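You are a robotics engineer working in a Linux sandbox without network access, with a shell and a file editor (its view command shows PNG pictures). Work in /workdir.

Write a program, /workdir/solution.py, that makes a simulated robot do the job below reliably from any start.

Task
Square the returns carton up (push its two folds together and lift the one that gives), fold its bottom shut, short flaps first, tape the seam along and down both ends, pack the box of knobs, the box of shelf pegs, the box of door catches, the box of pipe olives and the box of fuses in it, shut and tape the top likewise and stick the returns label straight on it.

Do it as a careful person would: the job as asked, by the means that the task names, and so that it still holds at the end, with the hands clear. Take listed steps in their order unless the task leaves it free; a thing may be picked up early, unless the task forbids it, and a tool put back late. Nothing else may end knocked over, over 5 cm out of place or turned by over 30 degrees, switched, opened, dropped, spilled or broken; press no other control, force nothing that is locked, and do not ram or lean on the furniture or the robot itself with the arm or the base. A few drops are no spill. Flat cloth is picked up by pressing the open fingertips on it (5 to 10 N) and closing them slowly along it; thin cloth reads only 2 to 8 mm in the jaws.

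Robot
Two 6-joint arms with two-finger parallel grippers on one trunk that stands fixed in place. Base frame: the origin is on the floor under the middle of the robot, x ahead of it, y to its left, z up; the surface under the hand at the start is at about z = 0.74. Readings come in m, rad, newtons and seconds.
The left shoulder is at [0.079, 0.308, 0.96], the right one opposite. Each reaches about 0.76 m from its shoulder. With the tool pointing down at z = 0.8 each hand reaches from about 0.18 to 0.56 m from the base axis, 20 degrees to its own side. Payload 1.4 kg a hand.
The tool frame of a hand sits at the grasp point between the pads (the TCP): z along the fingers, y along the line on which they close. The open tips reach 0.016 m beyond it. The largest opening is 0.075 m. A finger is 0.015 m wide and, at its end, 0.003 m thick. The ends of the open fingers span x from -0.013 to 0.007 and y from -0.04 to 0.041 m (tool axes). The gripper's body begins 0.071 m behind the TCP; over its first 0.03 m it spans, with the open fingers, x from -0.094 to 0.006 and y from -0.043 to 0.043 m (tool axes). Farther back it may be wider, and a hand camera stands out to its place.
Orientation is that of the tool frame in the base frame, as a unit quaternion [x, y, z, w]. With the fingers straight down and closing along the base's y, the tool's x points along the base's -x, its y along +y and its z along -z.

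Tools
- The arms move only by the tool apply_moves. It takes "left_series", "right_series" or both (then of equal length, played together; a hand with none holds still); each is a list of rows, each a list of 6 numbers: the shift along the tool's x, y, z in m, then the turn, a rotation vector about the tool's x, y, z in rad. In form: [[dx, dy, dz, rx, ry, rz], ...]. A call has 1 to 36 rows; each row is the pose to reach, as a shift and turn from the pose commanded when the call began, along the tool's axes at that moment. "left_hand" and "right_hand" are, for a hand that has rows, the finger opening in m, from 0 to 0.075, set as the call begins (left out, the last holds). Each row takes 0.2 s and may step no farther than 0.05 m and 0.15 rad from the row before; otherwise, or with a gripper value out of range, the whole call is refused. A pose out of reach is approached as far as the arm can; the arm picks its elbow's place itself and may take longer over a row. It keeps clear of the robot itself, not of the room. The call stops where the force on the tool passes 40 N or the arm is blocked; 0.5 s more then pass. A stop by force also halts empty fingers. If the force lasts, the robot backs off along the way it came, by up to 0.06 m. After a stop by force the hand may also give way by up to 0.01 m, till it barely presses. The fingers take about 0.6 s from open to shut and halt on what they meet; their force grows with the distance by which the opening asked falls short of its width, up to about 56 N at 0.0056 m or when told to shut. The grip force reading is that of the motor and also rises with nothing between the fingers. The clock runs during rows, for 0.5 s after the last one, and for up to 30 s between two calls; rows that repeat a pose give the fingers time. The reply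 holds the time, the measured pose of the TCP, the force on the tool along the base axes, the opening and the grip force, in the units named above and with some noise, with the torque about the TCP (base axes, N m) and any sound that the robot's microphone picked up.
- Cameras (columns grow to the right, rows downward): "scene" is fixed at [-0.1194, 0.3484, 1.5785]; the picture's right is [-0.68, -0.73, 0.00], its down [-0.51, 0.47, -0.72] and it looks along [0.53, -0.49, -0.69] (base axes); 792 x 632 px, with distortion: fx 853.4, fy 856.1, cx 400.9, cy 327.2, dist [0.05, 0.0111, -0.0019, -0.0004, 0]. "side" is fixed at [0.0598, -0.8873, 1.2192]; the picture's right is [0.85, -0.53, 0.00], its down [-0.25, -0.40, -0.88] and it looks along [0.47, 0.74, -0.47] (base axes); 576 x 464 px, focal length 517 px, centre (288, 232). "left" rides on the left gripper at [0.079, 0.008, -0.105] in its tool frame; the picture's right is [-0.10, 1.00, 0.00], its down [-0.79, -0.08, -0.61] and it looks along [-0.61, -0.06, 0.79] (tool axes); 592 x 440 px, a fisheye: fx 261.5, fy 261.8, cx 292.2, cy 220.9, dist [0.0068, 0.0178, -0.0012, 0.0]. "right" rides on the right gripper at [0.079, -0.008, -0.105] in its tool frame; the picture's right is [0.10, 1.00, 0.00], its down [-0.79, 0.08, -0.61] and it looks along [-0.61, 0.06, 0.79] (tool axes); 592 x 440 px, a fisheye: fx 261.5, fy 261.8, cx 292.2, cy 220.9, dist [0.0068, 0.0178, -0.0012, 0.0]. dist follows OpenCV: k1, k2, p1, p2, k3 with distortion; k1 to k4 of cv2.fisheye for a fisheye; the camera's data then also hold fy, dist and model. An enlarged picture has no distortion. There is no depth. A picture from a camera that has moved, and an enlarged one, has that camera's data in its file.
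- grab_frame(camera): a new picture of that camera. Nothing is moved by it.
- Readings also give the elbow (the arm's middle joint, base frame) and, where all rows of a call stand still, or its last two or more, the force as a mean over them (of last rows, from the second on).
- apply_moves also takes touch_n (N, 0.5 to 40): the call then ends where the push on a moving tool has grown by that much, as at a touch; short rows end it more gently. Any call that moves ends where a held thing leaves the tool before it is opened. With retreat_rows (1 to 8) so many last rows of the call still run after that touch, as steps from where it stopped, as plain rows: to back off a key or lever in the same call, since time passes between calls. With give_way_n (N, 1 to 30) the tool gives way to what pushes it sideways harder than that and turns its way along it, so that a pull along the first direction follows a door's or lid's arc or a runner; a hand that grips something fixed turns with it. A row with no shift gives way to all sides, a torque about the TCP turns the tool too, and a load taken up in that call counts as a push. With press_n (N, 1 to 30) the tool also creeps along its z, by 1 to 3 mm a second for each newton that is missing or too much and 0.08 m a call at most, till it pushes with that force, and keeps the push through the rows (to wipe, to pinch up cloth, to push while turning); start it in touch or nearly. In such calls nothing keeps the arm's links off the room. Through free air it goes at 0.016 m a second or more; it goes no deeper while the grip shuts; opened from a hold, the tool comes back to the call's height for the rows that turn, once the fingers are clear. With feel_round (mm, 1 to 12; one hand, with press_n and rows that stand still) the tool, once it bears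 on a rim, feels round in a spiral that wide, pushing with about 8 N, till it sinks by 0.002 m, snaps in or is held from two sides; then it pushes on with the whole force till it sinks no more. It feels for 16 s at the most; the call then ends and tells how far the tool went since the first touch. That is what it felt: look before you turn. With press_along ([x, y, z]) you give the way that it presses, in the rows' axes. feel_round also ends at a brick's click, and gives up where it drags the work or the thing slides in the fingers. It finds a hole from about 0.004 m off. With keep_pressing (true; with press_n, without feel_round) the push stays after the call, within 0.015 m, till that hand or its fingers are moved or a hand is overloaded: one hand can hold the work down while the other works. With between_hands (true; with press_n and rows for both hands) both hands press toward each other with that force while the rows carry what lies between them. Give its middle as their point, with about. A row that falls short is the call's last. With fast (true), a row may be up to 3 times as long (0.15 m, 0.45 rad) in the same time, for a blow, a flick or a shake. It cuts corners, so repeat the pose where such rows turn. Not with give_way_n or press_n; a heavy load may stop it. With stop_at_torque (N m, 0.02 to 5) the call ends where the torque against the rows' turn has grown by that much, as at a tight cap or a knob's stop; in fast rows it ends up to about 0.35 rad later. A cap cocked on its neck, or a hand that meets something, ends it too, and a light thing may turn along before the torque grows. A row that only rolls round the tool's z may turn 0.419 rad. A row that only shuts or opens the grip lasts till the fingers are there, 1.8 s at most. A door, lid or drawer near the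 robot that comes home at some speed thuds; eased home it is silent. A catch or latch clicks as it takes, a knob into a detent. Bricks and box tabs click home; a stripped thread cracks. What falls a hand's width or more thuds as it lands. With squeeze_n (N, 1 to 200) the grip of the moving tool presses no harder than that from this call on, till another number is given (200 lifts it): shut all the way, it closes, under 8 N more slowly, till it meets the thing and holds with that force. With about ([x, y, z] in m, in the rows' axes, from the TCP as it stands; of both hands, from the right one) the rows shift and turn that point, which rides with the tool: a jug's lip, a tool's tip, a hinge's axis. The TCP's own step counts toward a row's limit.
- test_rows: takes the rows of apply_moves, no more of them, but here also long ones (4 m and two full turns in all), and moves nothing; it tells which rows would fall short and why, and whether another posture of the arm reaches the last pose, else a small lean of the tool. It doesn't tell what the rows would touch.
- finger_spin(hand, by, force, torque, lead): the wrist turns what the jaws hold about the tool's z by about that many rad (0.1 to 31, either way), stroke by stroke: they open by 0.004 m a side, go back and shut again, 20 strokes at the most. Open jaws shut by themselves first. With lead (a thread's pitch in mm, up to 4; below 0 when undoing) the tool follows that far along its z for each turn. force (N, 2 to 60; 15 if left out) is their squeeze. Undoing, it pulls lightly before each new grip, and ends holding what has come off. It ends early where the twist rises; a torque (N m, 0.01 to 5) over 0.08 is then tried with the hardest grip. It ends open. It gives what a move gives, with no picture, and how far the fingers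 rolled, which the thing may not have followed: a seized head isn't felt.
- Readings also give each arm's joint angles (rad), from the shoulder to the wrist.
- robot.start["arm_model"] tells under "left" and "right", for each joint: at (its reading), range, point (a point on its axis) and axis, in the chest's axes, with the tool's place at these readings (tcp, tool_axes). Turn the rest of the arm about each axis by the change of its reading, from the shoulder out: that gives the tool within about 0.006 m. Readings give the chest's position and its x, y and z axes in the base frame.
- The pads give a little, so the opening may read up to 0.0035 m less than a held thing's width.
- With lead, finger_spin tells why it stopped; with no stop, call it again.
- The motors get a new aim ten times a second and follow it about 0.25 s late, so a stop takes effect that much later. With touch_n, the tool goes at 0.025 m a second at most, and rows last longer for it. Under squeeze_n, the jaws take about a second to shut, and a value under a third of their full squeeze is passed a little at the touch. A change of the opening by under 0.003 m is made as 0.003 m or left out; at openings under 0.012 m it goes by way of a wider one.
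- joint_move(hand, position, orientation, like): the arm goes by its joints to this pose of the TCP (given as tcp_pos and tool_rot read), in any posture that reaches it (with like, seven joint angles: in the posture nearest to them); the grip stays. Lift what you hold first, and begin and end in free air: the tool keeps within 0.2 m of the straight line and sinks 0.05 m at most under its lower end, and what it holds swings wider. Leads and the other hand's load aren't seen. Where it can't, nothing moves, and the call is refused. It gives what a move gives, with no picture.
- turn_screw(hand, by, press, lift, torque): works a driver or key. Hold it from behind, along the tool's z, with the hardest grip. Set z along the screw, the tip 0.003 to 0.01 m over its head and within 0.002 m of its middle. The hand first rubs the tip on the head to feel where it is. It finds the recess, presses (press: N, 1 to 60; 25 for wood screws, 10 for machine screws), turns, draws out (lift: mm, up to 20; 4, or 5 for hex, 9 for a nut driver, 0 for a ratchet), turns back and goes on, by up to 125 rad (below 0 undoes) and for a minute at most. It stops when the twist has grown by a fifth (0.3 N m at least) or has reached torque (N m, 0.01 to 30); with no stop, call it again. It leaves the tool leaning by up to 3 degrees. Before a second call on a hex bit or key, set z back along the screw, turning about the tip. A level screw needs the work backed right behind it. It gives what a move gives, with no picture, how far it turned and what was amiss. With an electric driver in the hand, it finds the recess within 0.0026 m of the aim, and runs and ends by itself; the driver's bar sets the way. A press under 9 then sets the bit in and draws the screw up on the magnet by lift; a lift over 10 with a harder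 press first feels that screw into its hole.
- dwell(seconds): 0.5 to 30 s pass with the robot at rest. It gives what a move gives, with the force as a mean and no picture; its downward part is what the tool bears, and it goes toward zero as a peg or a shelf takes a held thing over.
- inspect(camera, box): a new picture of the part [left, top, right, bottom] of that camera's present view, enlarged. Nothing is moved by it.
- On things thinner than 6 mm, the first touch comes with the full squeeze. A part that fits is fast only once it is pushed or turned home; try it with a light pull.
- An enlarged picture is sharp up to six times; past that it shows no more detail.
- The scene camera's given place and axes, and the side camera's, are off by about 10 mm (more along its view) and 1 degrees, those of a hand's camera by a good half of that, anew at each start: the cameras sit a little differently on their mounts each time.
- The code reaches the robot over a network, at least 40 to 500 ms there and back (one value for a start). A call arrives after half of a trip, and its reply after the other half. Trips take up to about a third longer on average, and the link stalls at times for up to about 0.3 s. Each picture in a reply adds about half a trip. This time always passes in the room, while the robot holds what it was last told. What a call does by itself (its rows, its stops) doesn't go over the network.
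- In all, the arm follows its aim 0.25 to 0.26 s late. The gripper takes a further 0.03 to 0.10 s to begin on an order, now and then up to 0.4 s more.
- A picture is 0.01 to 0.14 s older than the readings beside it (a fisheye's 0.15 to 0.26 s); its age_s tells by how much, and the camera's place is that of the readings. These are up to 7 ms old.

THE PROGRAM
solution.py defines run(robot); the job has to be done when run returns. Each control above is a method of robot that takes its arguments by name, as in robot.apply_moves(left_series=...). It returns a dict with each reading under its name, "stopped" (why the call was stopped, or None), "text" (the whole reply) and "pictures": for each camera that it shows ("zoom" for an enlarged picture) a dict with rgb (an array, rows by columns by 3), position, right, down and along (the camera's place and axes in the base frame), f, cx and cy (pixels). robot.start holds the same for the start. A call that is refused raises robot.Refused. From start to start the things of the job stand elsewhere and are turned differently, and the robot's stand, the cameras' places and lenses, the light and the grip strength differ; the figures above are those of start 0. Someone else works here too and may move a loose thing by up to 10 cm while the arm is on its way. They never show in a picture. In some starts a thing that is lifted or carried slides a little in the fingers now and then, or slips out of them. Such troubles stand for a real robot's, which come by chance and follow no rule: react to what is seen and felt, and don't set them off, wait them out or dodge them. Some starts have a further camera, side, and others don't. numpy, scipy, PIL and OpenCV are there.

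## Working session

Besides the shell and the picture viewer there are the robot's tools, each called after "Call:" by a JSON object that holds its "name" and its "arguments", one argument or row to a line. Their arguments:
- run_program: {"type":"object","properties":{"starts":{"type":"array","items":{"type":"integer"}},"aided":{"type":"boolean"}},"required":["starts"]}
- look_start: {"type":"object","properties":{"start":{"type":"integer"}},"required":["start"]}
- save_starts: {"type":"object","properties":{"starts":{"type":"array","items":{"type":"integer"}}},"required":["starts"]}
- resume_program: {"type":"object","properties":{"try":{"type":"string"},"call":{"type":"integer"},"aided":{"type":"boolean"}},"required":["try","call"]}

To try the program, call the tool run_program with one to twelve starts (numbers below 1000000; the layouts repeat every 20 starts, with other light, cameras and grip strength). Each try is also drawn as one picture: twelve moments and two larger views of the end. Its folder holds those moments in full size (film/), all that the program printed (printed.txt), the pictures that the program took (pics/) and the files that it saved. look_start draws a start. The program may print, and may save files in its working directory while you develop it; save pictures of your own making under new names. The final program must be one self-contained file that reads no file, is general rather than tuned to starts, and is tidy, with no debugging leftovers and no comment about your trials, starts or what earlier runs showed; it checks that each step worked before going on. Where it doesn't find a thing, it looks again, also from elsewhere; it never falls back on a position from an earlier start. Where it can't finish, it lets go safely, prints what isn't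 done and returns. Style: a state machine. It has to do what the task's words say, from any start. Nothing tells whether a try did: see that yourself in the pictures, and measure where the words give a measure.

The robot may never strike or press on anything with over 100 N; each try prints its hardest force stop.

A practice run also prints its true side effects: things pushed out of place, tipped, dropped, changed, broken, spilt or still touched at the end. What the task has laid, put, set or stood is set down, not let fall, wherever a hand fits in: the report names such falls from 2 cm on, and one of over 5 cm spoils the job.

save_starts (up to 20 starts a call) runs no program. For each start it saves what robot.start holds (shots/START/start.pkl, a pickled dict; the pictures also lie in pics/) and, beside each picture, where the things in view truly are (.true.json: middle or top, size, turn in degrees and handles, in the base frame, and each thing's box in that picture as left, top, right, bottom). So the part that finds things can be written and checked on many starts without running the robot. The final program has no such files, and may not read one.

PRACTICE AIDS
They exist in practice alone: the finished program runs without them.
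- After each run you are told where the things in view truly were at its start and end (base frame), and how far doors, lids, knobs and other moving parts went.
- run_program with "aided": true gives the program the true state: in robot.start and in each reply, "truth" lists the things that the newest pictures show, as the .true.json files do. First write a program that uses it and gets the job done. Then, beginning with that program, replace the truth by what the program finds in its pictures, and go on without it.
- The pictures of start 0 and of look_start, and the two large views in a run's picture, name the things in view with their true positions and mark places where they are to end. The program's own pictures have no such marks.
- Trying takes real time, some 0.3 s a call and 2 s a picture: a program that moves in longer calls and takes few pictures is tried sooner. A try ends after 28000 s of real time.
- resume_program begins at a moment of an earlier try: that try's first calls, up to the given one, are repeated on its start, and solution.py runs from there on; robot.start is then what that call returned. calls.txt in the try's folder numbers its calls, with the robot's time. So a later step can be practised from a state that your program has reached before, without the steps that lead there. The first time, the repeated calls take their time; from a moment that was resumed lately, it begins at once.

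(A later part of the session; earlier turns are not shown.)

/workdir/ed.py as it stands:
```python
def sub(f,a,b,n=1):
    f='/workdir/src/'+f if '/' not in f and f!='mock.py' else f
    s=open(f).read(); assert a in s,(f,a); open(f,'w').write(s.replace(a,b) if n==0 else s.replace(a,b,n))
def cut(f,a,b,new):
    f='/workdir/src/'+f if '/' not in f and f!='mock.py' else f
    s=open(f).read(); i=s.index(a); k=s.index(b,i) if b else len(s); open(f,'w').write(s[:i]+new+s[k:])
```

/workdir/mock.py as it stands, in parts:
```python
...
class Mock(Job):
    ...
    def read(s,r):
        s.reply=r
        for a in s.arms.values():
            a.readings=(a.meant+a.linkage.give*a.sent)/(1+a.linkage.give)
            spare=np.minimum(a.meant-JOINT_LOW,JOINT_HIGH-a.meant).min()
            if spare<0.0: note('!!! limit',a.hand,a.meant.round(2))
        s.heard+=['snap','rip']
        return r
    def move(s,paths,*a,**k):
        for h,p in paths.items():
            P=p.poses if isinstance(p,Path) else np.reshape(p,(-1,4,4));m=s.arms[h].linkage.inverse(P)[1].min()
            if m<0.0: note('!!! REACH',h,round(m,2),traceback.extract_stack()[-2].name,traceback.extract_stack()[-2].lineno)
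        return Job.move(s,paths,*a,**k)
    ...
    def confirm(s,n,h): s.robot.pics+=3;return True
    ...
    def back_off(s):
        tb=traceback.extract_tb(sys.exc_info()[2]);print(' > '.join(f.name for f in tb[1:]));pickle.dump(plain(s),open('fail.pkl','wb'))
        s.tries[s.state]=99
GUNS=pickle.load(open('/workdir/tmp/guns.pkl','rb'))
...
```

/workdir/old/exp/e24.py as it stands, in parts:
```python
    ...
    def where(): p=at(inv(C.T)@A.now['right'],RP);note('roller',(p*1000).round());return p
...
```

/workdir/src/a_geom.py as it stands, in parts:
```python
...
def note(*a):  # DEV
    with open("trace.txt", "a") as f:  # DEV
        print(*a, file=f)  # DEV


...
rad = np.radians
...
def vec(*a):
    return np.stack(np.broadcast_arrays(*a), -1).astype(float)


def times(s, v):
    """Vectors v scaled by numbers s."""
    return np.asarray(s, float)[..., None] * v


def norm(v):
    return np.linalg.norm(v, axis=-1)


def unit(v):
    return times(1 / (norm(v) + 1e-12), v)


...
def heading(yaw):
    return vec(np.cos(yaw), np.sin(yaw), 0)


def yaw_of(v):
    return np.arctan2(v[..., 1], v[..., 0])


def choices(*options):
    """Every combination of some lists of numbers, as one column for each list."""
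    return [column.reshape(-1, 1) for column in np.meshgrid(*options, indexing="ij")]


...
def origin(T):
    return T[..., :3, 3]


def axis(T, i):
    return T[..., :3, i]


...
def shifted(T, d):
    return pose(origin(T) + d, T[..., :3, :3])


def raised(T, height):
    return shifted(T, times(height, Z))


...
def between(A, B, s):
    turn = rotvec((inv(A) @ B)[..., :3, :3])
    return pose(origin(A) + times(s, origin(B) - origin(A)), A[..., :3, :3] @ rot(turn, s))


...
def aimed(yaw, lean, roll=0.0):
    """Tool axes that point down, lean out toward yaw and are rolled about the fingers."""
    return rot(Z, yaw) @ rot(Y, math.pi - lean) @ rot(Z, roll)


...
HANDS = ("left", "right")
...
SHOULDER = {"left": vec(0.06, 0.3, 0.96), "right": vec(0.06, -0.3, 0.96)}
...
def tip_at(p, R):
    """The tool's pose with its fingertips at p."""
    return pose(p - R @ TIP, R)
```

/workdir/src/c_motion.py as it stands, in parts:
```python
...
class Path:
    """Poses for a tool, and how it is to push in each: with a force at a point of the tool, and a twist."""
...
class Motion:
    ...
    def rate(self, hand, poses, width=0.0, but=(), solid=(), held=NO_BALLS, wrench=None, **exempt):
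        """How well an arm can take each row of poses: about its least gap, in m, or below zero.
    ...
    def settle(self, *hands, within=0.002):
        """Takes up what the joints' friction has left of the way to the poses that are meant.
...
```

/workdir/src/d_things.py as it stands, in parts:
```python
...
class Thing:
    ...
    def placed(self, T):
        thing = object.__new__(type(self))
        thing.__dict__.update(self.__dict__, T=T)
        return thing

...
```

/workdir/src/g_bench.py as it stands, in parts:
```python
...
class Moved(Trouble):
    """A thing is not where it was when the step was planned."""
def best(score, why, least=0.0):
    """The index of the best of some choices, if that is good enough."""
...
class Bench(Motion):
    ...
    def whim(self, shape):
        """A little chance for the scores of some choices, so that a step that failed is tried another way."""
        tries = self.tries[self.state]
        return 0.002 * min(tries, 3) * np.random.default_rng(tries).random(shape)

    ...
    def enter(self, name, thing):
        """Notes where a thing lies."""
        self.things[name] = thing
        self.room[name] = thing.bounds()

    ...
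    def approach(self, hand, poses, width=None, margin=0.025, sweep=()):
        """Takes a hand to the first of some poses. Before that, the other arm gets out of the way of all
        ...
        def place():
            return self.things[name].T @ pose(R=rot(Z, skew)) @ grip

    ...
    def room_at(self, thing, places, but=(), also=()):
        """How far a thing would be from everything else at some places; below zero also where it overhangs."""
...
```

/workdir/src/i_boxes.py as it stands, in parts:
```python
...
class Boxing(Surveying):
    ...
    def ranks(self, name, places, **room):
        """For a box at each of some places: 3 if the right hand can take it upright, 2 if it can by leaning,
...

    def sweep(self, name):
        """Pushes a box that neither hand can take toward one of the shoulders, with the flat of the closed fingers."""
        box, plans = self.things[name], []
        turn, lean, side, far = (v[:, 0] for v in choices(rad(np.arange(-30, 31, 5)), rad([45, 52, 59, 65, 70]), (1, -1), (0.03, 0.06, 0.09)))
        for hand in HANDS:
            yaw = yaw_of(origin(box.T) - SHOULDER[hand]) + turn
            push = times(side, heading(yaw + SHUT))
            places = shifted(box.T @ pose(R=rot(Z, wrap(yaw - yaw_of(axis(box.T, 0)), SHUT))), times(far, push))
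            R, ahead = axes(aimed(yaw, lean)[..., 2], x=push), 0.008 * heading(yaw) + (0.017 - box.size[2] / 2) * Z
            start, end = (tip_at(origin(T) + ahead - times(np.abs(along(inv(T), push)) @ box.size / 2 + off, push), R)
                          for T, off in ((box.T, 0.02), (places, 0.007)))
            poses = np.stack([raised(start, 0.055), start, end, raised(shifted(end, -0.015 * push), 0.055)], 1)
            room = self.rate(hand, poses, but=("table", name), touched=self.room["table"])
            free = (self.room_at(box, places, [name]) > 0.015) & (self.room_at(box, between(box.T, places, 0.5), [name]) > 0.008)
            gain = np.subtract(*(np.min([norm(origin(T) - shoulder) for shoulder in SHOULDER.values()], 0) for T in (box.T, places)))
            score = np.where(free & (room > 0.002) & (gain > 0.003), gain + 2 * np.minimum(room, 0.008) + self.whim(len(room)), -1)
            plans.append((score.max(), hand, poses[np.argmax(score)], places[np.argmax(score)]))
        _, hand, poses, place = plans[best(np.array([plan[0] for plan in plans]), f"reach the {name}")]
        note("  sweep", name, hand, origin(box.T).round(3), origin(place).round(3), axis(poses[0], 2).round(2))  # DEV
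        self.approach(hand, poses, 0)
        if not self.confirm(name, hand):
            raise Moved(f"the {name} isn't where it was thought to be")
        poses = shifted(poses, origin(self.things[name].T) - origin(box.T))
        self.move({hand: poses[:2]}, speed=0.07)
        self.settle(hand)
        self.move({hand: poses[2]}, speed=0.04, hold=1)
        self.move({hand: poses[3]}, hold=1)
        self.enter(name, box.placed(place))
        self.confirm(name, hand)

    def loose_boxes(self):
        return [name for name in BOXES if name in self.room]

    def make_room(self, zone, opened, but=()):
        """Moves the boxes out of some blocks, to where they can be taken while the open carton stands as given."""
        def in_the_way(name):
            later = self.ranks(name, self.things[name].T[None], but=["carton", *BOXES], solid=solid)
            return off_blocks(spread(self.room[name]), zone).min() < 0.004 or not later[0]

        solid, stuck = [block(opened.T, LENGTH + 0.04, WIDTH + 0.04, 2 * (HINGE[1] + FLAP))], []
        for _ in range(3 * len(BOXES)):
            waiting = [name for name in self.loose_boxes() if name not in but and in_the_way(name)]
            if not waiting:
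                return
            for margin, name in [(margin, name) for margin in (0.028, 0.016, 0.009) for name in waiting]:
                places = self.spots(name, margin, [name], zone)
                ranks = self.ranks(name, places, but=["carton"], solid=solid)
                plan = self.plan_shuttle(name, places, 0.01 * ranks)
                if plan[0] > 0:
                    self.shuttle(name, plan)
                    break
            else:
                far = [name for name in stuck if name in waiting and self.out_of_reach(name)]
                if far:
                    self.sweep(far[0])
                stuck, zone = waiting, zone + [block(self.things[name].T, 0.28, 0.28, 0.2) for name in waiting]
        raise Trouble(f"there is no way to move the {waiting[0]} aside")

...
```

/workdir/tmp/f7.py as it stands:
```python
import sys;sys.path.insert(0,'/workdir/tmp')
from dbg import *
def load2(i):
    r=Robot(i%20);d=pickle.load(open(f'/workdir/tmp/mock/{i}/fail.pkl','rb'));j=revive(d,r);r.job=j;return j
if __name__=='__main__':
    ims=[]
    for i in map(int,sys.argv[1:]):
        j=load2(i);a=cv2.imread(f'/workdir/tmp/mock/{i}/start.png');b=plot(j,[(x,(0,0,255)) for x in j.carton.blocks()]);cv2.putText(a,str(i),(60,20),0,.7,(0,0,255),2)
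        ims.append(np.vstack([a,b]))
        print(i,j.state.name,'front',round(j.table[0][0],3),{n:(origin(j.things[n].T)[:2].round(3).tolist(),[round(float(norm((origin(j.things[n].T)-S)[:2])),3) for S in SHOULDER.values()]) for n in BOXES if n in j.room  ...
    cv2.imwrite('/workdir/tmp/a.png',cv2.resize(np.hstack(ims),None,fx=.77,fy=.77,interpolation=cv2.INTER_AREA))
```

```bash
cd /workdir; for s in 6 26 46; do echo "== $s"; awk '/^TOW/{p=1} p' runs/090_start$s/trace.txt | cut -c1-170 | grep -v "plan\|errors"; done
```

```text
== 6
TOW pipe olives right lean 50.0 roll 90.0 turn 0.0 0.0 3 pull [-0.039 -0.011 -0.   ] room 0.026 free [0.034]
    [42] t=53.8 r p=[729,-114,820] e=[-1,3,2] a=0 F=[-4,0,0] w=0
  see confirm pipe olives [45] sc+si+ri share 0.93 m 1.00 n 40 0.93 p [ 0.742 -0.117  0.752] yaw 114.8 TRUE [0.744, -0.113, 0.756] 114.0 0
    [46] t=55.9 r p=[730,-116,800] e=[0,4,3] a=0 F=[-2,0,1] w=0
    [47] t=57.0 r p=[729,-120,792] e=[-1,0,-5] a=0 F=[2,0,1] w=0
    [48] t=58.1 r p=[729,-120,795] e=[-1,-1,-3] a=0 F=[-6,-1,1] w=0
    [49] t=59.5 r p=[732,-120,783] e=[2,0,4] a=1 F=[-2,0,1] w=0
    [50] t=62.6 r p=[672,-131,751] e=[-19,-1,-32] a=5 F=[3,1,1] w=0
    [51] t=64.1 r p=[669,-132,791] e=[-4,-1,-10] a=1 F=[4,1,-1] w=0
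  see confirm pipe olives [54] sc+si+ri share 0.84 m 0.94 n 58 0.92/0.78 p [ 0.735 -0.118  0.756] yaw 115.2 TRUE [0.74, -0.113, 0.756] 115.0 0
MOVED [-0.007 -0.002  0.   ] 0.0
TOW fuses right lean 45.0 roll 90.0 turn 0.0 0.0 5 pull [-0.037 -0.015 -0.   ] room 0.022 free [0.004]
    [56] t=66.6 r p=[602,-81,809] e=[-2,3,-6] a=1 F=[2,1,-1] w=0
  see confirm fuses [59] sc+si+ri share 0.94 m 1.01 n 64 0.93/0.96 p [ 0.615 -0.08   0.751] yaw 33.6 TRUE [0.617, -0.077, 0.754] -147.0 0
    [60] t=68.7 r p=[605,-80,799] e=[0,4,5] a=0 F=[0,0,1] w=0
    [61] t=69.9 r p=[602,-83,791] e=[-2,1,-3] a=0 F=[-1,0,0] w=0
    [62] t=71.0 r p=[604,-85,792] e=[0,-1,-3] a=0 F=[0,1,0] w=0
    [63] t=72.3 r p=[604,-85,779] e=[-1,-1,2] a=1 F=[0,0,0] w=0
    [64] t=75.8 r p=[568,-98,782] e=[1,1,3] a=1 F=[5,2,6] w=0
    [65] t=78.3 r p=[567,-100,825] e=[-1,-2,-8] a=1 F=[0,0,-1] w=0
  see confirm fuses [68] sc+si+ri share 0.69 m 0.76 n 54 0.47/1.00 p [ 0.587 -0.089  0.752] yaw 32.5 TRUE [0.58, -0.091, 0.754] -148.0 0
MOVED [-0.028 -0.009  0.   ] 1.0
TOW pipe olives right lean 45.0 roll 90.0 turn -10.0 edge 3 pull [-0.039 -0.01  -0.   ] room -1.104 free [0.045]
== 26
TOW pipe olives right lean 55.0 roll 0.0 turn 0.0 0.0 3 pull [-0.039 -0.011 -0.   ] room 0.005 free [0.035]
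    [39] t=58.2 r p=[713,-263,831] e=[0,0,0] a=0 F=[-4,0,1] w=0
    [41] t=60.4 r p=[726,-109,819] e=[-5,3,3] a=0 q=0.79/0.74 F=[-4,-1,1] w=0
  see confirm pipe olives [43] sc+ri share 0.99 m 1.04 n 70 1.00/0.95 p [ 0.742 -0.11   0.752] yaw 114.6 TRUE [0.744, -0.113, 0.756] 114.0 0
    [44] t=62.6 r p=[729,-110,802] e=[0,4,6] a=1 q=0.79/0.80 F=[4,2,1] w=0
    [45] t=63.8 r p=[728,-109,800] e=[-1,4,4] a=0 q=0.79/0.80 F=[1,1,1] w=0
    [46] t=65.0 r p=[728,-113,796] e=[-1,0,-1] a=0 q=0.80/0.80 F=[0,1,1] w=0
    [47] t=66.2 r p=[728,-113,795] e=[-1,0,-1] a=0 q=0.79/0.80 F=[0,1,1] w=0
    [48] t=67.6 r p=[730,-114,782] e=[1,0,4] a=0 q=0.80/0.80 F=[-2,-1,0] w=0
    [49] t=70.9 r p=[676,-129,753] e=[-15,-5,-28] a=5 F=[4,1,0] w=0
    [50] t=72.7 r p=[674,-132,791] e=[-2,-2,-12] a=1 F=[-1,0,-2] w=0
  see confirm pipe olives [52] sc+ri share 0.97 m 1.03 n 60 0.94/1.00 p [ 0.737 -0.113  0.754] yaw 114.7 TRUE [0.745, -0.113, 0.756] 114.0 0
MOVED [-0.004 -0.003  0.   ] 0.0
TOW fuses right lean 40.0 roll 0.0 turn 0.0 0.0 5 pull [-0.037 -0.015 -0.   ] room 0.028 free [0.005]
    [54] t=75.6 r p=[605,-77,811] e=[-1,0,-5] a=0 F=[5,2,0] w=0
  see confirm fuses [56] sc+ri share 0.97 m 1.03 n 67 0.98/0.95 p [ 0.615 -0.073  0.752] yaw 33.7 TRUE [0.617, -0.077, 0.754] -147.0 0
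    [57] t=77.8 r p=[605,-76,801] e=[-1,1,6] a=1 F=[1,0,1] w=0
    [58] t=79.0 r p=[601,-78,788] e=[-4,-1,-7] a=1 F=[-2,-2,1] w=0
    [59] t=80.2 r p=[606,-76,793] e=[1,1,-2] a=0 F=[0,0,-1] w=0
    [60] t=81.7 r p=[609,-75,782] e=[4,2,5] a=1 F=[0,0,1] w=0
    [61] t=85.3 r p=[576,-88,784] e=[8,4,4] a=2 F=[4,2,6] w=0
    [62] t=87.7 r p=[576,-88,826] e=[1,-1,-8] a=0 F=[0,1,0] w=0
  see confirm fuses [64] sc+ri share 0.96 m 1.02 n 52 0.97/0.94 p [ 0.583 -0.086  0.75 ] yaw 33.5 TRUE [0.581, -0.091, 0.754] -148.0 0
MOVED [-0.032 -0.013  0.   ] 0.0
TOW pipe olives right lean 59.99999999999999 roll 90.0 turn 0.0 0.0 2 pull [-0.039 -0.011 -0.   ] room 0.027 free [0.051]
    [66] t=92.6 r p=[724,-117,817] e=[0,-1,2] a=0 F=[-2,0,0] w=0
  see confirm pipe olives [68] sc+ri share 0.96 m 1.02 n 67 0.93/1.00 p [ 0.741 -0.112  0.752] yaw 114.7 TRUE [0.745, -0.113, 0.756] 114.0 0
    [69] t=94.8 r p=[727,-116,797] e=[-1,-1,2] a=0 F=[-4,0,1] w=0
    [70] t=96.0 r p=[727,-115,796] e=[0,1,1] a=0 F=[-3,0,1] w=0
    [71] t=97.5 r p=[728,-114,777] e=[1,1,0] a=0 F=[-3,-2,1] w=0
    [72] t=100.3 r p=[691,-123,780] e=[2,3,0] a=1 F=[3,1,1] w=0
    [73] t=102.1 r p=[691,-122,825] e=[0,1,-5] a=0 F=[2,0,-1] w=0
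  see confirm pipe olives [75] sc+ri share 0.57 m 0.70 n 40 0.57 p [ 0.717 -0.113  0.75 ] yaw 122.6 TRUE [0.713, -0.116, 0.756] 135.0 0
MOVED [-0.024 -0.001  0.   ] 8.0
== 46
TOW pipe olives right lean 50.0 roll 135.0 turn 20.0 0.0 3 pull [-0.039 -0.011 -0.   ] room 0.005 free [0.037]
    [40] t=53.0 r p=[736,-113,822] e=[2,3,4] a=0 q=0.76/0.79 F=[-4,-1,1] w=0
  see confirm pipe olives [43] sc+si+ri share 0.90 m 0.98 n 49 0.85/0.95 p [ 0.74  -0.11   0.754] yaw 115.8 TRUE [0.744, -0.113, 0.756] 114.0 0
    [44] t=55.1 r p=[732,-115,801] e=[2,2,4] a=0 q=0.81/0.85 F=[3,1,0] w=0
    [45] t=56.3 r p=[731,-114,800] e=[1,3,3] a=0 q=0.82/0.85 F=[1,0,2] w=0
    [46] t=57.4 r p=[728,-116,791] e=[-2,1,-7] a=1 q=0.84/0.86 F=[2,0,0] w=0
    [47] t=58.5 r p=[728,-116,791] e=[-2,1,-7] a=1 q=0.84/0.86 F=[2,0,0] w=0
    [48] t=59.6 r p=[728,-117,792] e=[-2,0,-6] a=0 q=0.84/0.84 F=[-4,-1,0] w=0
    [49] t=60.7 r p=[729,-117,793] e=[-1,0,-4] a=0 q=0.84/0.84 F=[-1,0,0] w=0
    [50] t=61.8 r p=[729,-117,794] e=[-1,0,-4] a=0 q=0.84/0.84 F=[-2,-1,-1] w=0
    [51] t=63.1 r p=[732,-117,786] e=[2,0,7] a=1 q=0.82/0.82 F=[-4,0,1] w=0
    [52] t=66.2 r p=[678,-127,762] e=[-14,1,-21] a=4 F=[4,1,1] w=0
    [53] t=67.9 r p=[677,-127,809] e=[0,0,-3] a=0 F=[4,0,-2] w=0
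  see confirm pipe olives [56] sc+si+ri share 0.31 m 0.57 n 29 0.31 p [ 0.723 -0.118  0.756] yaw 114.2 TRUE [0.744, -0.113, 0.756] 114.0 0
    [58] t=70.5 r p=[653,-165,847] e=[-2,-2,-6] a=1 F=[-1,1,-2] w=0
  see find pipe olives [61] sc+si+ri share 0.80 m 0.91 n 30 0.80 p [ 0.739 -0.112  0.755] yaw 113.5 TRUE [0.744, -0.113, 0.756] 114.0 0
MOVED [-0.001 -0.002  0.   ] 2.0
TOW fuses right lean 35.0 roll 90.0 turn 0.0 0.0 2 pull [-0.037 -0.015 -0.   ] room 0.025 free [0.005]
    [63] t=73.4 r p=[603,-76,809] e=[-4,-1,-7] a=1 F=[4,0,-2] w=0
  see confirm fuses [66] sc+si+ri share 0.95 m 1.01 n 40 0.95 p [ 0.613 -0.075  0.75 ] yaw 34.0 TRUE [0.617, -0.077, 0.754] -147.0 0
    [67] t=75.5 r p=[605,-77,804] e=[0,1,8] a=1 F=[0,0,1] w=0
    [68] t=76.6 r p=[603,-79,788] e=[-2,-1,-8] a=1 F=[0,0,-1] w=0
    [69] t=77.7 r p=[602,-80,787] e=[-3,-1,-9] a=1 F=[0,0,0] w=0
    [70] t=78.8 r p=[603,-80,790] e=[-2,-1,-6] a=1 F=[-1,0,-1] w=0
    [71] t=80.1 r p=[608,-78,785] e=[3,0,7] a=1 F=[-2,0,1] w=0
    [72] t=82.8 r p=[570,-93,781] e=[2,1,0] a=0 F=[3,2,1] w=0
    [73] t=84.5 r p=[572,-94,829] e=[2,-1,-2] a=0 F=[1,-1,0] w=0
  see confirm fuses [76] sc+si+ri share 0.36 m 0.52 n 36 0.36 p [ 0.594 -0.078  0.752] yaw 33.3 TRUE [0.581, -0.089, 0.754] -147.0 0
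    [78] t=89.1 r p=[269,-499,1000] e=[-1,1,0] a=0 F=[1,-1,1] w=0
    [80] t=91.4 l p=[495,6,982] e=[-2,2,1] a=0 F=[-2,2,-1] w=75
  see find fuses [83] sc+si+le share 0.62 m 0.78 n 39 0.71/0.50 p [ 0.581 -0.084  0.754] yaw 32.1 TRUE [0.581, -0.089, 0.754] -147.0 0
MOVED [-0.033 -0.009  0.   ] 2.0
TOW pipe olives right lean 45.0 roll 90.0 turn 0.0 0.0 3 pull [-0.017 -0.036 -0.   ] room 0.017 free [0.068]
    [85] t=97.7 r p=[728,-111,823] e=[0,4,5] a=1 q=0.75/0.74 F=[-5,-1,1] w=0
  see confirm pipe olives [88] sc+si+ri share 0.75 m 0.88 n 40 0.75 p [ 0.741 -0.11   0.752] yaw 114.9 TRUE [0.744, -0.113, 0.756] 114.0 0
    [89] t=99.6 r p=[728,-110,800] e=[-2,2,2] a=1 q=0.73/0.72 F=[-8,-2,1] w=0
    [90] t=100.7 r p=[730,-111,802] e=[-1,2,3] a=1 q=0.73/0.72 F=[-2,-1,1] w=0
    [91] t=101.8 r p=[732,-113,804] e=[2,0,6] a=1 q=0.73/0.72 F=[0,0,1] w=0
    [92] t=103.0 r p=[732,-113,804] e=[2,0,5] a=1 q=0.73/0.72 F=[0,0,0] w=0
    [93] t=104.1 r p=[730,-114,797] e=[-1,-1,-2] a=1 q=0.73/0.72 F=[-3,-1,1] w=0
    [94] t=105.2 r p=[730,-114,797] e=[0,-1,-2] a=1 q=0.73/0.72 F=[-3,0,0] w=0
    [95] t=106.5 r p=[731,-114,781] e=[1,-1,1] a=0 q=0.72/0.72 F=[0,1,1] w=0
    [96] t=109.3 r p=[719,-151,782] e=[5,-2,-1] a=1 F=[4,2,4] w=0
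    [97] t=111.2 r p=[717,-151,818] e=[-1,0,-14] a=1 F=[1,0,-2] w=0
  see confirm pipe olives [100] sc+si+ri share 0.90 m 0.98 n 40 0.90 p [ 0.736 -0.129  0.752] yaw 111.5 TRUE [0.739, -0.13, 0.756] 111.0 0
MOVED [-0.005 -0.019  0.   ] 3.0
```

```bash
cd /workdir; cat > tmp/ed1.py <<'E'
import sys;sys.path.insert(0,'/workdir')
from ed import *
s=open('src/i_boxes.py').read()
a=s.index('    def sweep(self, name):');b=s.index('    def loose_boxes')
new='''    def plan_towing(self, name):
        """The best way to draw a box nearer to a shoulder, as a hand, its poses and the box's new place."""
        box, plans = self.things[name], [(-1, None, None, None)]
        way, far = (v[:, 0] for v in choices(rad(np.arange(0, 360, 15)), (0.025, 0.04, 0.06, 0.085)))
        pulls = times(far, heading(way))
        places = shifted(box.T, pulls)
        now, midway, there = (self.room_at(box, T, [name]) for T in (box.T[None], between(box.T, places, 0.5), places))
        gain = np.subtract(*(np.min([norm(origin(T) - shoulder) for shoulder in SHOULDER.values()], 0) for T in (box.T, places)))
        free = (gain > 0.003) & (np.minimum(midway, there) > min(now[0] - 0.002, 0.01))
        pulls, places = pulls[free], places[free]
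        worth = (gain - 0.4 * far + 2 * np.minimum(there, 0.025))[free] + 0.03 * (self.ranks(name, places) > 0)
        turn, lean, roll = (v[:, 0] for v in choices(rad(np.arange(-30, 31, 10)), rad(np.arange(30, 76, 5)), rad([0, 90, -90])))
        for hand in HANDS * bool(len(places)):
            yaw = yaw_of(origin(box.T) - SHOULDER[hand]) + turn
            starts = tip_at(origin(box.T) + box.size[2] / 2 * Z + 0.009 * heading(yaw), aimed(yaw, lean, roll))
            ease = np.minimum(self.rate(hand, starts[:, None], but=[name]), 0.025) - 0.003 * np.abs(turn) + self.whim(len(turn))
            for start in starts[np.argsort(-ease)[:12]]:
                ends = shifted(start, pulls)
                poses = np.stack(np.broadcast_arrays(raised(start, 0.035), start, ends, raised(ends, 0.05)), 1)
                room = self.rate(hand, poses, but=[name])
                score = np.where(room > 0.002, 1 + worth + 2 * np.minimum(room, 0.025) + 3 * self.whim(len(room)), -1)
                plans.append((score.max(), hand, poses[np.argmax(score)], places[np.argmax(score)]))
        return plans[best(np.array([plan[0] for plan in plans]), f"reach the {name}")][1:]

    def tow(self, name):
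        """Draws a box that neither hand can take along the table, by a fingertip pressed on its top."""
        box, (hand, poses, place) = self.things[name], self.plan_towing(name)
        note("  tow", name, hand, origin(box.T).round(3), origin(place).round(3), axis(poses[0], 2).round(2), axis(poses[0], 0).round(2))  # DEV
        self.approach(hand, poses, 0)
        if not self.confirm(name, hand):
            raise Moved(f"the {name} isn't where it was thought to be")
        _, start, end, _ = shifted(poses, origin(self.things[name].T) - origin(box.T))
        self.move({hand: raised(start, 0.012)})
        self.settle(hand)
        self.move({hand: raised(start, -0.006)}, speed=0.04)
        self.move({hand: Path(start, -3 * Z)}, speed=0.04, hold=1)
        self.move({hand: Path(end, 1.5 * unit(origin(end) - origin(start)) - 3 * Z)}, speed=0.05, hold=1)
        self.move({hand: raised(self.arms[hand].now, vec(0, 0.05))})
        self.enter(name, box.placed(place))
        self.confirm(name, hand)

'''
open('src/i_boxes.py','w').write((s[:a]+new+s[b:]).replace('self.sweep(','self.tow('))
E
./py tmp/ed1.py; grep -n "sweep(" src/*.py | grep -v "def approach"; sed -i 's/        s.tries\[s.state\]=99/        if not os.environ.get("RETRY"): s.tries[s.state]=99/' mock.py; time (SEED=1 STOP=SQUARE ./py mock.py 22 33 68 108 6 17 9 14 ); for i in 22 33 68 108 6 17 9 14; do echo "== $i"; grep "tow\|shuttle" tmp/mock/$i/trace.txt; done
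```

```text
22 33 68 While trying to make room for the carton: the arms can't reach the fuses.
clear > make_room > tow > plan_towing > best
gave up
108 While trying to make room for the carton: the arms can't reach the pipe olives.
clear > make_room > tow > plan_towing > best
gave up
6 17 9    mem 441
14 == 22
  shuttle knobs by left lean 0 skew 0 to [0.345 0.05  0.758] 60.0
  shuttle pipe olives by right lean 28 skew 0 to [ 0.305 -0.27   0.756] 90.0
  tow fuses right [ 0.656 -0.011  0.754] [ 0.662 -0.035  0.754] [ 0.64  0.31 -0.71] [-0.44  0.9  -0.  ]
  shuttle fuses by right lean 50 skew 0 to [ 0.325 -0.37   0.754] -150.0
== 33
  shuttle knobs by left lean 0 skew 0 to [0.295 0.03  0.758] 30.0
  shuttle fuses by left lean 37 skew 0 to [0.255 0.11  0.754] -90.0
  tow pipe olives left [0.628 0.058 0.756] [0.555 0.016 0.756] [ 0.7   0.09 -0.71] [-0.12  0.99 -0.  ]
  shuttle pipe olives by right lean 37 skew 0 to [ 0.275 -0.63   0.756] 90.0
== 68
  shuttle pipe olives by right lean 15 skew 0 to [ 0.305 -0.27   0.756] 90.0
  tow fuses right [0.697 0.044 0.754] [0.68  0.026 0.754] [ 0.48  0.77 -0.42] [ 0.85 -0.52 -0.  ]
  tow fuses right [0.68  0.026 0.754] [0.686 0.05  0.754] [ 0.48  0.77 -0.42] [ 0.85 -0.53 -0.  ]
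== 108
  shuttle fuses by right lean 37 skew -12 to [ 0.325 -0.29   0.754] -60.0
  tow pipe olives right [0.68  0.056 0.756] [0.668 0.035 0.756] [ 0.71  0.41 -0.57] [-0.5   0.87 -0.  ]
  tow pipe olives right [0.668 0.035 0.756] [0.674 0.059 0.756] [ 0.72  0.4  -0.57] [-0.48  0.88 -0.  ]
  tow pipe olives right [0.674 0.059 0.756] [0.662 0.037 0.756] [ 0.71  0.41 -0.57] [-0.5   0.86 -0.  ]
  tow pipe olives right [0.662 0.037 0.756] [0.668 0.061 0.756] [ 0.63  0.52 -0.57] [-0.63  0.77 -0.  ]
== 6
  shuttle knobs by left lean 15 skew 0 to [0.355 0.13  0.758] 120.0
  shuttle door catches by right lean 0 skew 0 to [ 0.335 -0.43   0.757] 90.0
  shuttle pipe olives by right lean 50 skew 0 to [ 0.355 -0.55   0.756] 120.0
  shuttle fuses by right lean 37 skew 0 to [ 0.355 -0.75   0.754] 60.0
== 17
  shuttle knobs by left lean 0 skew 0 to [0.32  0.02  0.758] 30.0
  shuttle pipe olives by left lean 44 skew 0 to [0.28  0.1   0.756] -90.0
  shuttle fuses by left lean 44 skew 12 to [0.3   0.2   0.754] -60.0
== 9
  shuttle knobs by left lean 0 skew 0 to [0.345 0.05  0.758] 60.0
  shuttle pipe olives by right lean 55 skew 0 to [ 0.325 -0.61   0.756] 120.0
  shuttle fuses by left lean 37 skew 0 to [0.565 0.05  0.754] 180.0
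== 14
  shuttle knobs by left lean 15 skew 0 to [0.49  0.24  0.758] 180.0
  shuttle shelf pegs by right lean 37 skew 0 to [ 0.37  -0.84   0.755] 120.0
  shuttle fuses by right lean 50 skew 0 to [0.37  0.24  0.754] 150.0
real	0m23.436s
user	0m20.925s
sys	0m2.481s
```

```bash
cd /workdir; cat > tmp/ed2.py <<'E'
import sys;sys.path.insert(0,'/workdir')
from ed import *
sub('src/i_boxes.py','''        now, midway, there = (self.room_at(box, T, [name]) for T in (box.T[None], between(box.T, places, 0.5), places))
''','''        nudged = [(T, half - 0.014 * (half > 0.02)) for T, half in self.room["carton"]]
        now, midway, there = (self.room_at(box, T, [name, "carton"], nudged) for T in (box.T[None], between(box.T, places, 0.5), places))
''')
sub('src/i_boxes.py','2 * np.minimum(there, 0.025))[free]','np.minimum(there, 0.035))[free]')
sub('src/i_boxes.py','''        """The best way to draw a box nearer to a shoulder, as a hand, its poses and the box's new place."""''','''        """The best way to draw a box nearer to a shoulder, as a hand, its poses and the box's new place.
        The box may nudge the carton on its way."""''')
E
./py tmp/ed2.py; time (SEED=1 STOP=SQUARE ./py mock.py 22 33 68 108 ); for i in 22 33 68 108; do echo "== $i"; grep "tow\|shuttle" tmp/mock/$i/trace.txt; done;  ./py tmp/f7.py 61 101 104; for i in 61 101 104; do echo == $i; tail -12 tmp/mock/$i/trace.txt | cut -c1-220; done
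```

```text
22 33 68 While trying to make room for the carton: the arms can't reach the fuses.
clear > make_room > tow > plan_towing > best
gave up
108 While trying to make room for the carton: the arms can't reach the pipe olives.
clear > make_room > tow > plan_towing > best
gave up
== 22
  shuttle knobs by left lean 0 skew 0 to [0.345 0.05  0.758] 60.0
  shuttle pipe olives by right lean 28 skew 0 to [ 0.305 -0.27   0.756] 90.0
  tow fuses right [ 0.656 -0.011  0.754] [ 0.656 -0.036  0.754] [ 0.64  0.31 -0.71] [-0.44  0.9  -0.  ]
  shuttle fuses by right lean 44 skew 12 to [ 0.325 -0.37   0.754] -30.0
== 33
  shuttle knobs by left lean 0 skew 0 to [0.295 0.03  0.758] 30.0
  shuttle fuses by left lean 37 skew 0 to [0.255 0.11  0.754] -90.0
  tow pipe olives left [0.628 0.058 0.756] [0.555 0.016 0.756] [ 0.7   0.09 -0.71] [-0.12  0.99 -0.  ]
  shuttle pipe olives by right lean 37 skew 0 to [ 0.275 -0.63   0.756] 90.0
== 68
  shuttle pipe olives by right lean 15 skew 0 to [ 0.305 -0.27   0.756] 90.0
  tow fuses right [0.697 0.044 0.754] [0.68  0.026 0.754] [ 0.48  0.77 -0.42] [ 0.85 -0.52 -0.  ]
  tow fuses right [0.68  0.026 0.754] [0.686 0.05  0.754] [ 0.48  0.77 -0.42] [ 0.85 -0.53 -0.  ]
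== 108
  shuttle fuses by right lean 37 skew -12 to [ 0.325 -0.29   0.754] -60.0
  tow pipe olives right [0.68  0.056 0.756] [0.668 0.035 0.756] [ 0.71  0.41 -0.57] [-0.5   0.87 -0.  ]
  tow pipe olives right [0.668 0.035 0.756] [0.668 0.06  0.756] [ 0.64  0.51 -0.57] [-0.63  0.78 -0.  ]
61 BOTTOM_TAPE front 0.36 {'pipe olives': ([0.65, 0.14], [0.611, 0.736])}
101 SQUARE front 0.36 {'pipe olives': ([0.67, -0.36], [0.899, 0.613])}
104 STAND front 0.225 {}
== 61
    tips [91. 90.] [0.067 0.065]
    tips [92. 92.] [0.066 0.066]
=== BOTTOM_TAPE t=293 calls 120 pics 90 cpu 5
  taping [95] [30] 0.022 | -0.013 [-0.07  0.  ] [ 0.68  0.18 -0.71] | 0.018 [-0.06   0.064] [ 0.71 -0.64 -0.31] | 0.008 [-0.07  0.03] [ 0.58 -0.74 -0.34]
  taping [95] [30] 0.013 | -0.014 [-0.07  0.  ] [ 0.68  0.18 -0.71] | 0.016 [-0.06   0.064] [ 0.7  -0.65 -0.31] | 0.010 [-0.07  0.03] [ 0.57 -0.75 -0.34]
  taping [95] [30] -1.157 | -0.017 [-0.07 -0.  ] [ 0.71  0.1  -0.7 ] | 0.017 [-0.06   0.064] [ 0.66 -0.68 -0.31] | 0.005 [-0.07   0.012] [ 0.62 -0.64 -0.45]
  taping [95] [30] 0.025 | -0.013 [-0.07 -0.  ] [ 0.68  0.18 -0.71] | 0.018 [-0.06   0.064] [ 0.72 -0.62 -0.31] | 0.014 [-0.07   0.048] [ 0.59 -0.73 -0.34]
  taping [95] [30] -1.663 | -0.022 [-0.07 -0.  ] [ 0.71 -0.1  -0.7 ] | 0.017 [-0.06   0.064] [ 0.64 -0.71 -0.31] | 0.005 [-0.07   0.012] [ 0.6  -0.66 -0.45]
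  gun to [ 0.662 -0.612  0.769] 26.0 0.001 0.017 [-0.235] [10.] [1] [-42.]
  taping [95] [30] 0.022 | -0.013 [-0.07  0.  ] [ 0.68  0.18 -0.71] | 0.018 [-0.06   0.064] [ 0.71 -0.64 -0.31] | 0.008 [-0.07  0.03] [ 0.58 -0.74 -0.34]
  plan tape the carton where it stands: -0.0073 (0 of 1)
!!! TROUBLE BOTTOM_TAPE the arms can't tape the carton where it stands
== 101
errors right [ 9.2  1.4  1.3 -3.6]
=== CLEAR t=45 calls 1 pics 18 cpu 0
site [ 0.455 -0.125  0.74 ] -66.0 0.073
site [ 0.475 -0.15   0.74 ] -48.0 0.018
  shuttle knobs by right lean 28 skew 0 to [0.39  0.18  0.758] -90.0
  shuttle shelf pegs by left lean 0 skew 0 to [0.49  0.14  0.755] 30.0
  shuttle door catches by left lean 28 skew 0 to [0.59  0.18  0.757] -30.0
  shuttle fuses by right lean 44 skew 0 to [0.41  0.08  0.754] 30.0
  shuttle pipe olives by right lean 50 skew 12 to [ 0.67  -0.36   0.756] -150.0
=== SQUARE t=147 calls 62 pics 48 cpu 2
  plan square the carton: -1.1128 (0 of 288)
!!! TROUBLE SQUARE the arms can't square the carton
== 104
  shuttle pipe olives by left lean 28 skew 0 to [0.255 0.16  0.756] 90.0
  shuttle fuses by right lean 28 skew 0 to [0.495 0.1   0.754] 30.0
=== SQUARE t=139 calls 52 pics 42 cpu 2
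  plan square the carton: 0.0234 (224 of 288)
  squaring 0.02 [0.014] [15] [0.1] [0.1] [0.] 0.033 0.041
  span 0.422 0.3905
  lag 0.0103
=== STAND t=180 calls 66 pics 48 cpu 3
  plan stand the carton up: 0.0054 (6 of 12)
  stand right 38 80 [-0.05   0.     0.074] [-0.34  0.   -0.94]
  no way right [ 0.31 -0.34  1.  ] [ 0.22 -0.37  0.94] other [ 0.26 -0.03  1.  ] [('robot', -0.001), ('table', -0.001), ('carton', -0.001), ('card', -0.001), ('tape gun', -0.001), ('label', -0.001), ('door catches', -0.0
!!! TROUBLE STAND an arm finds no free way
real	0m14.594s
user	0m13.170s
sys	0m1.411s
```

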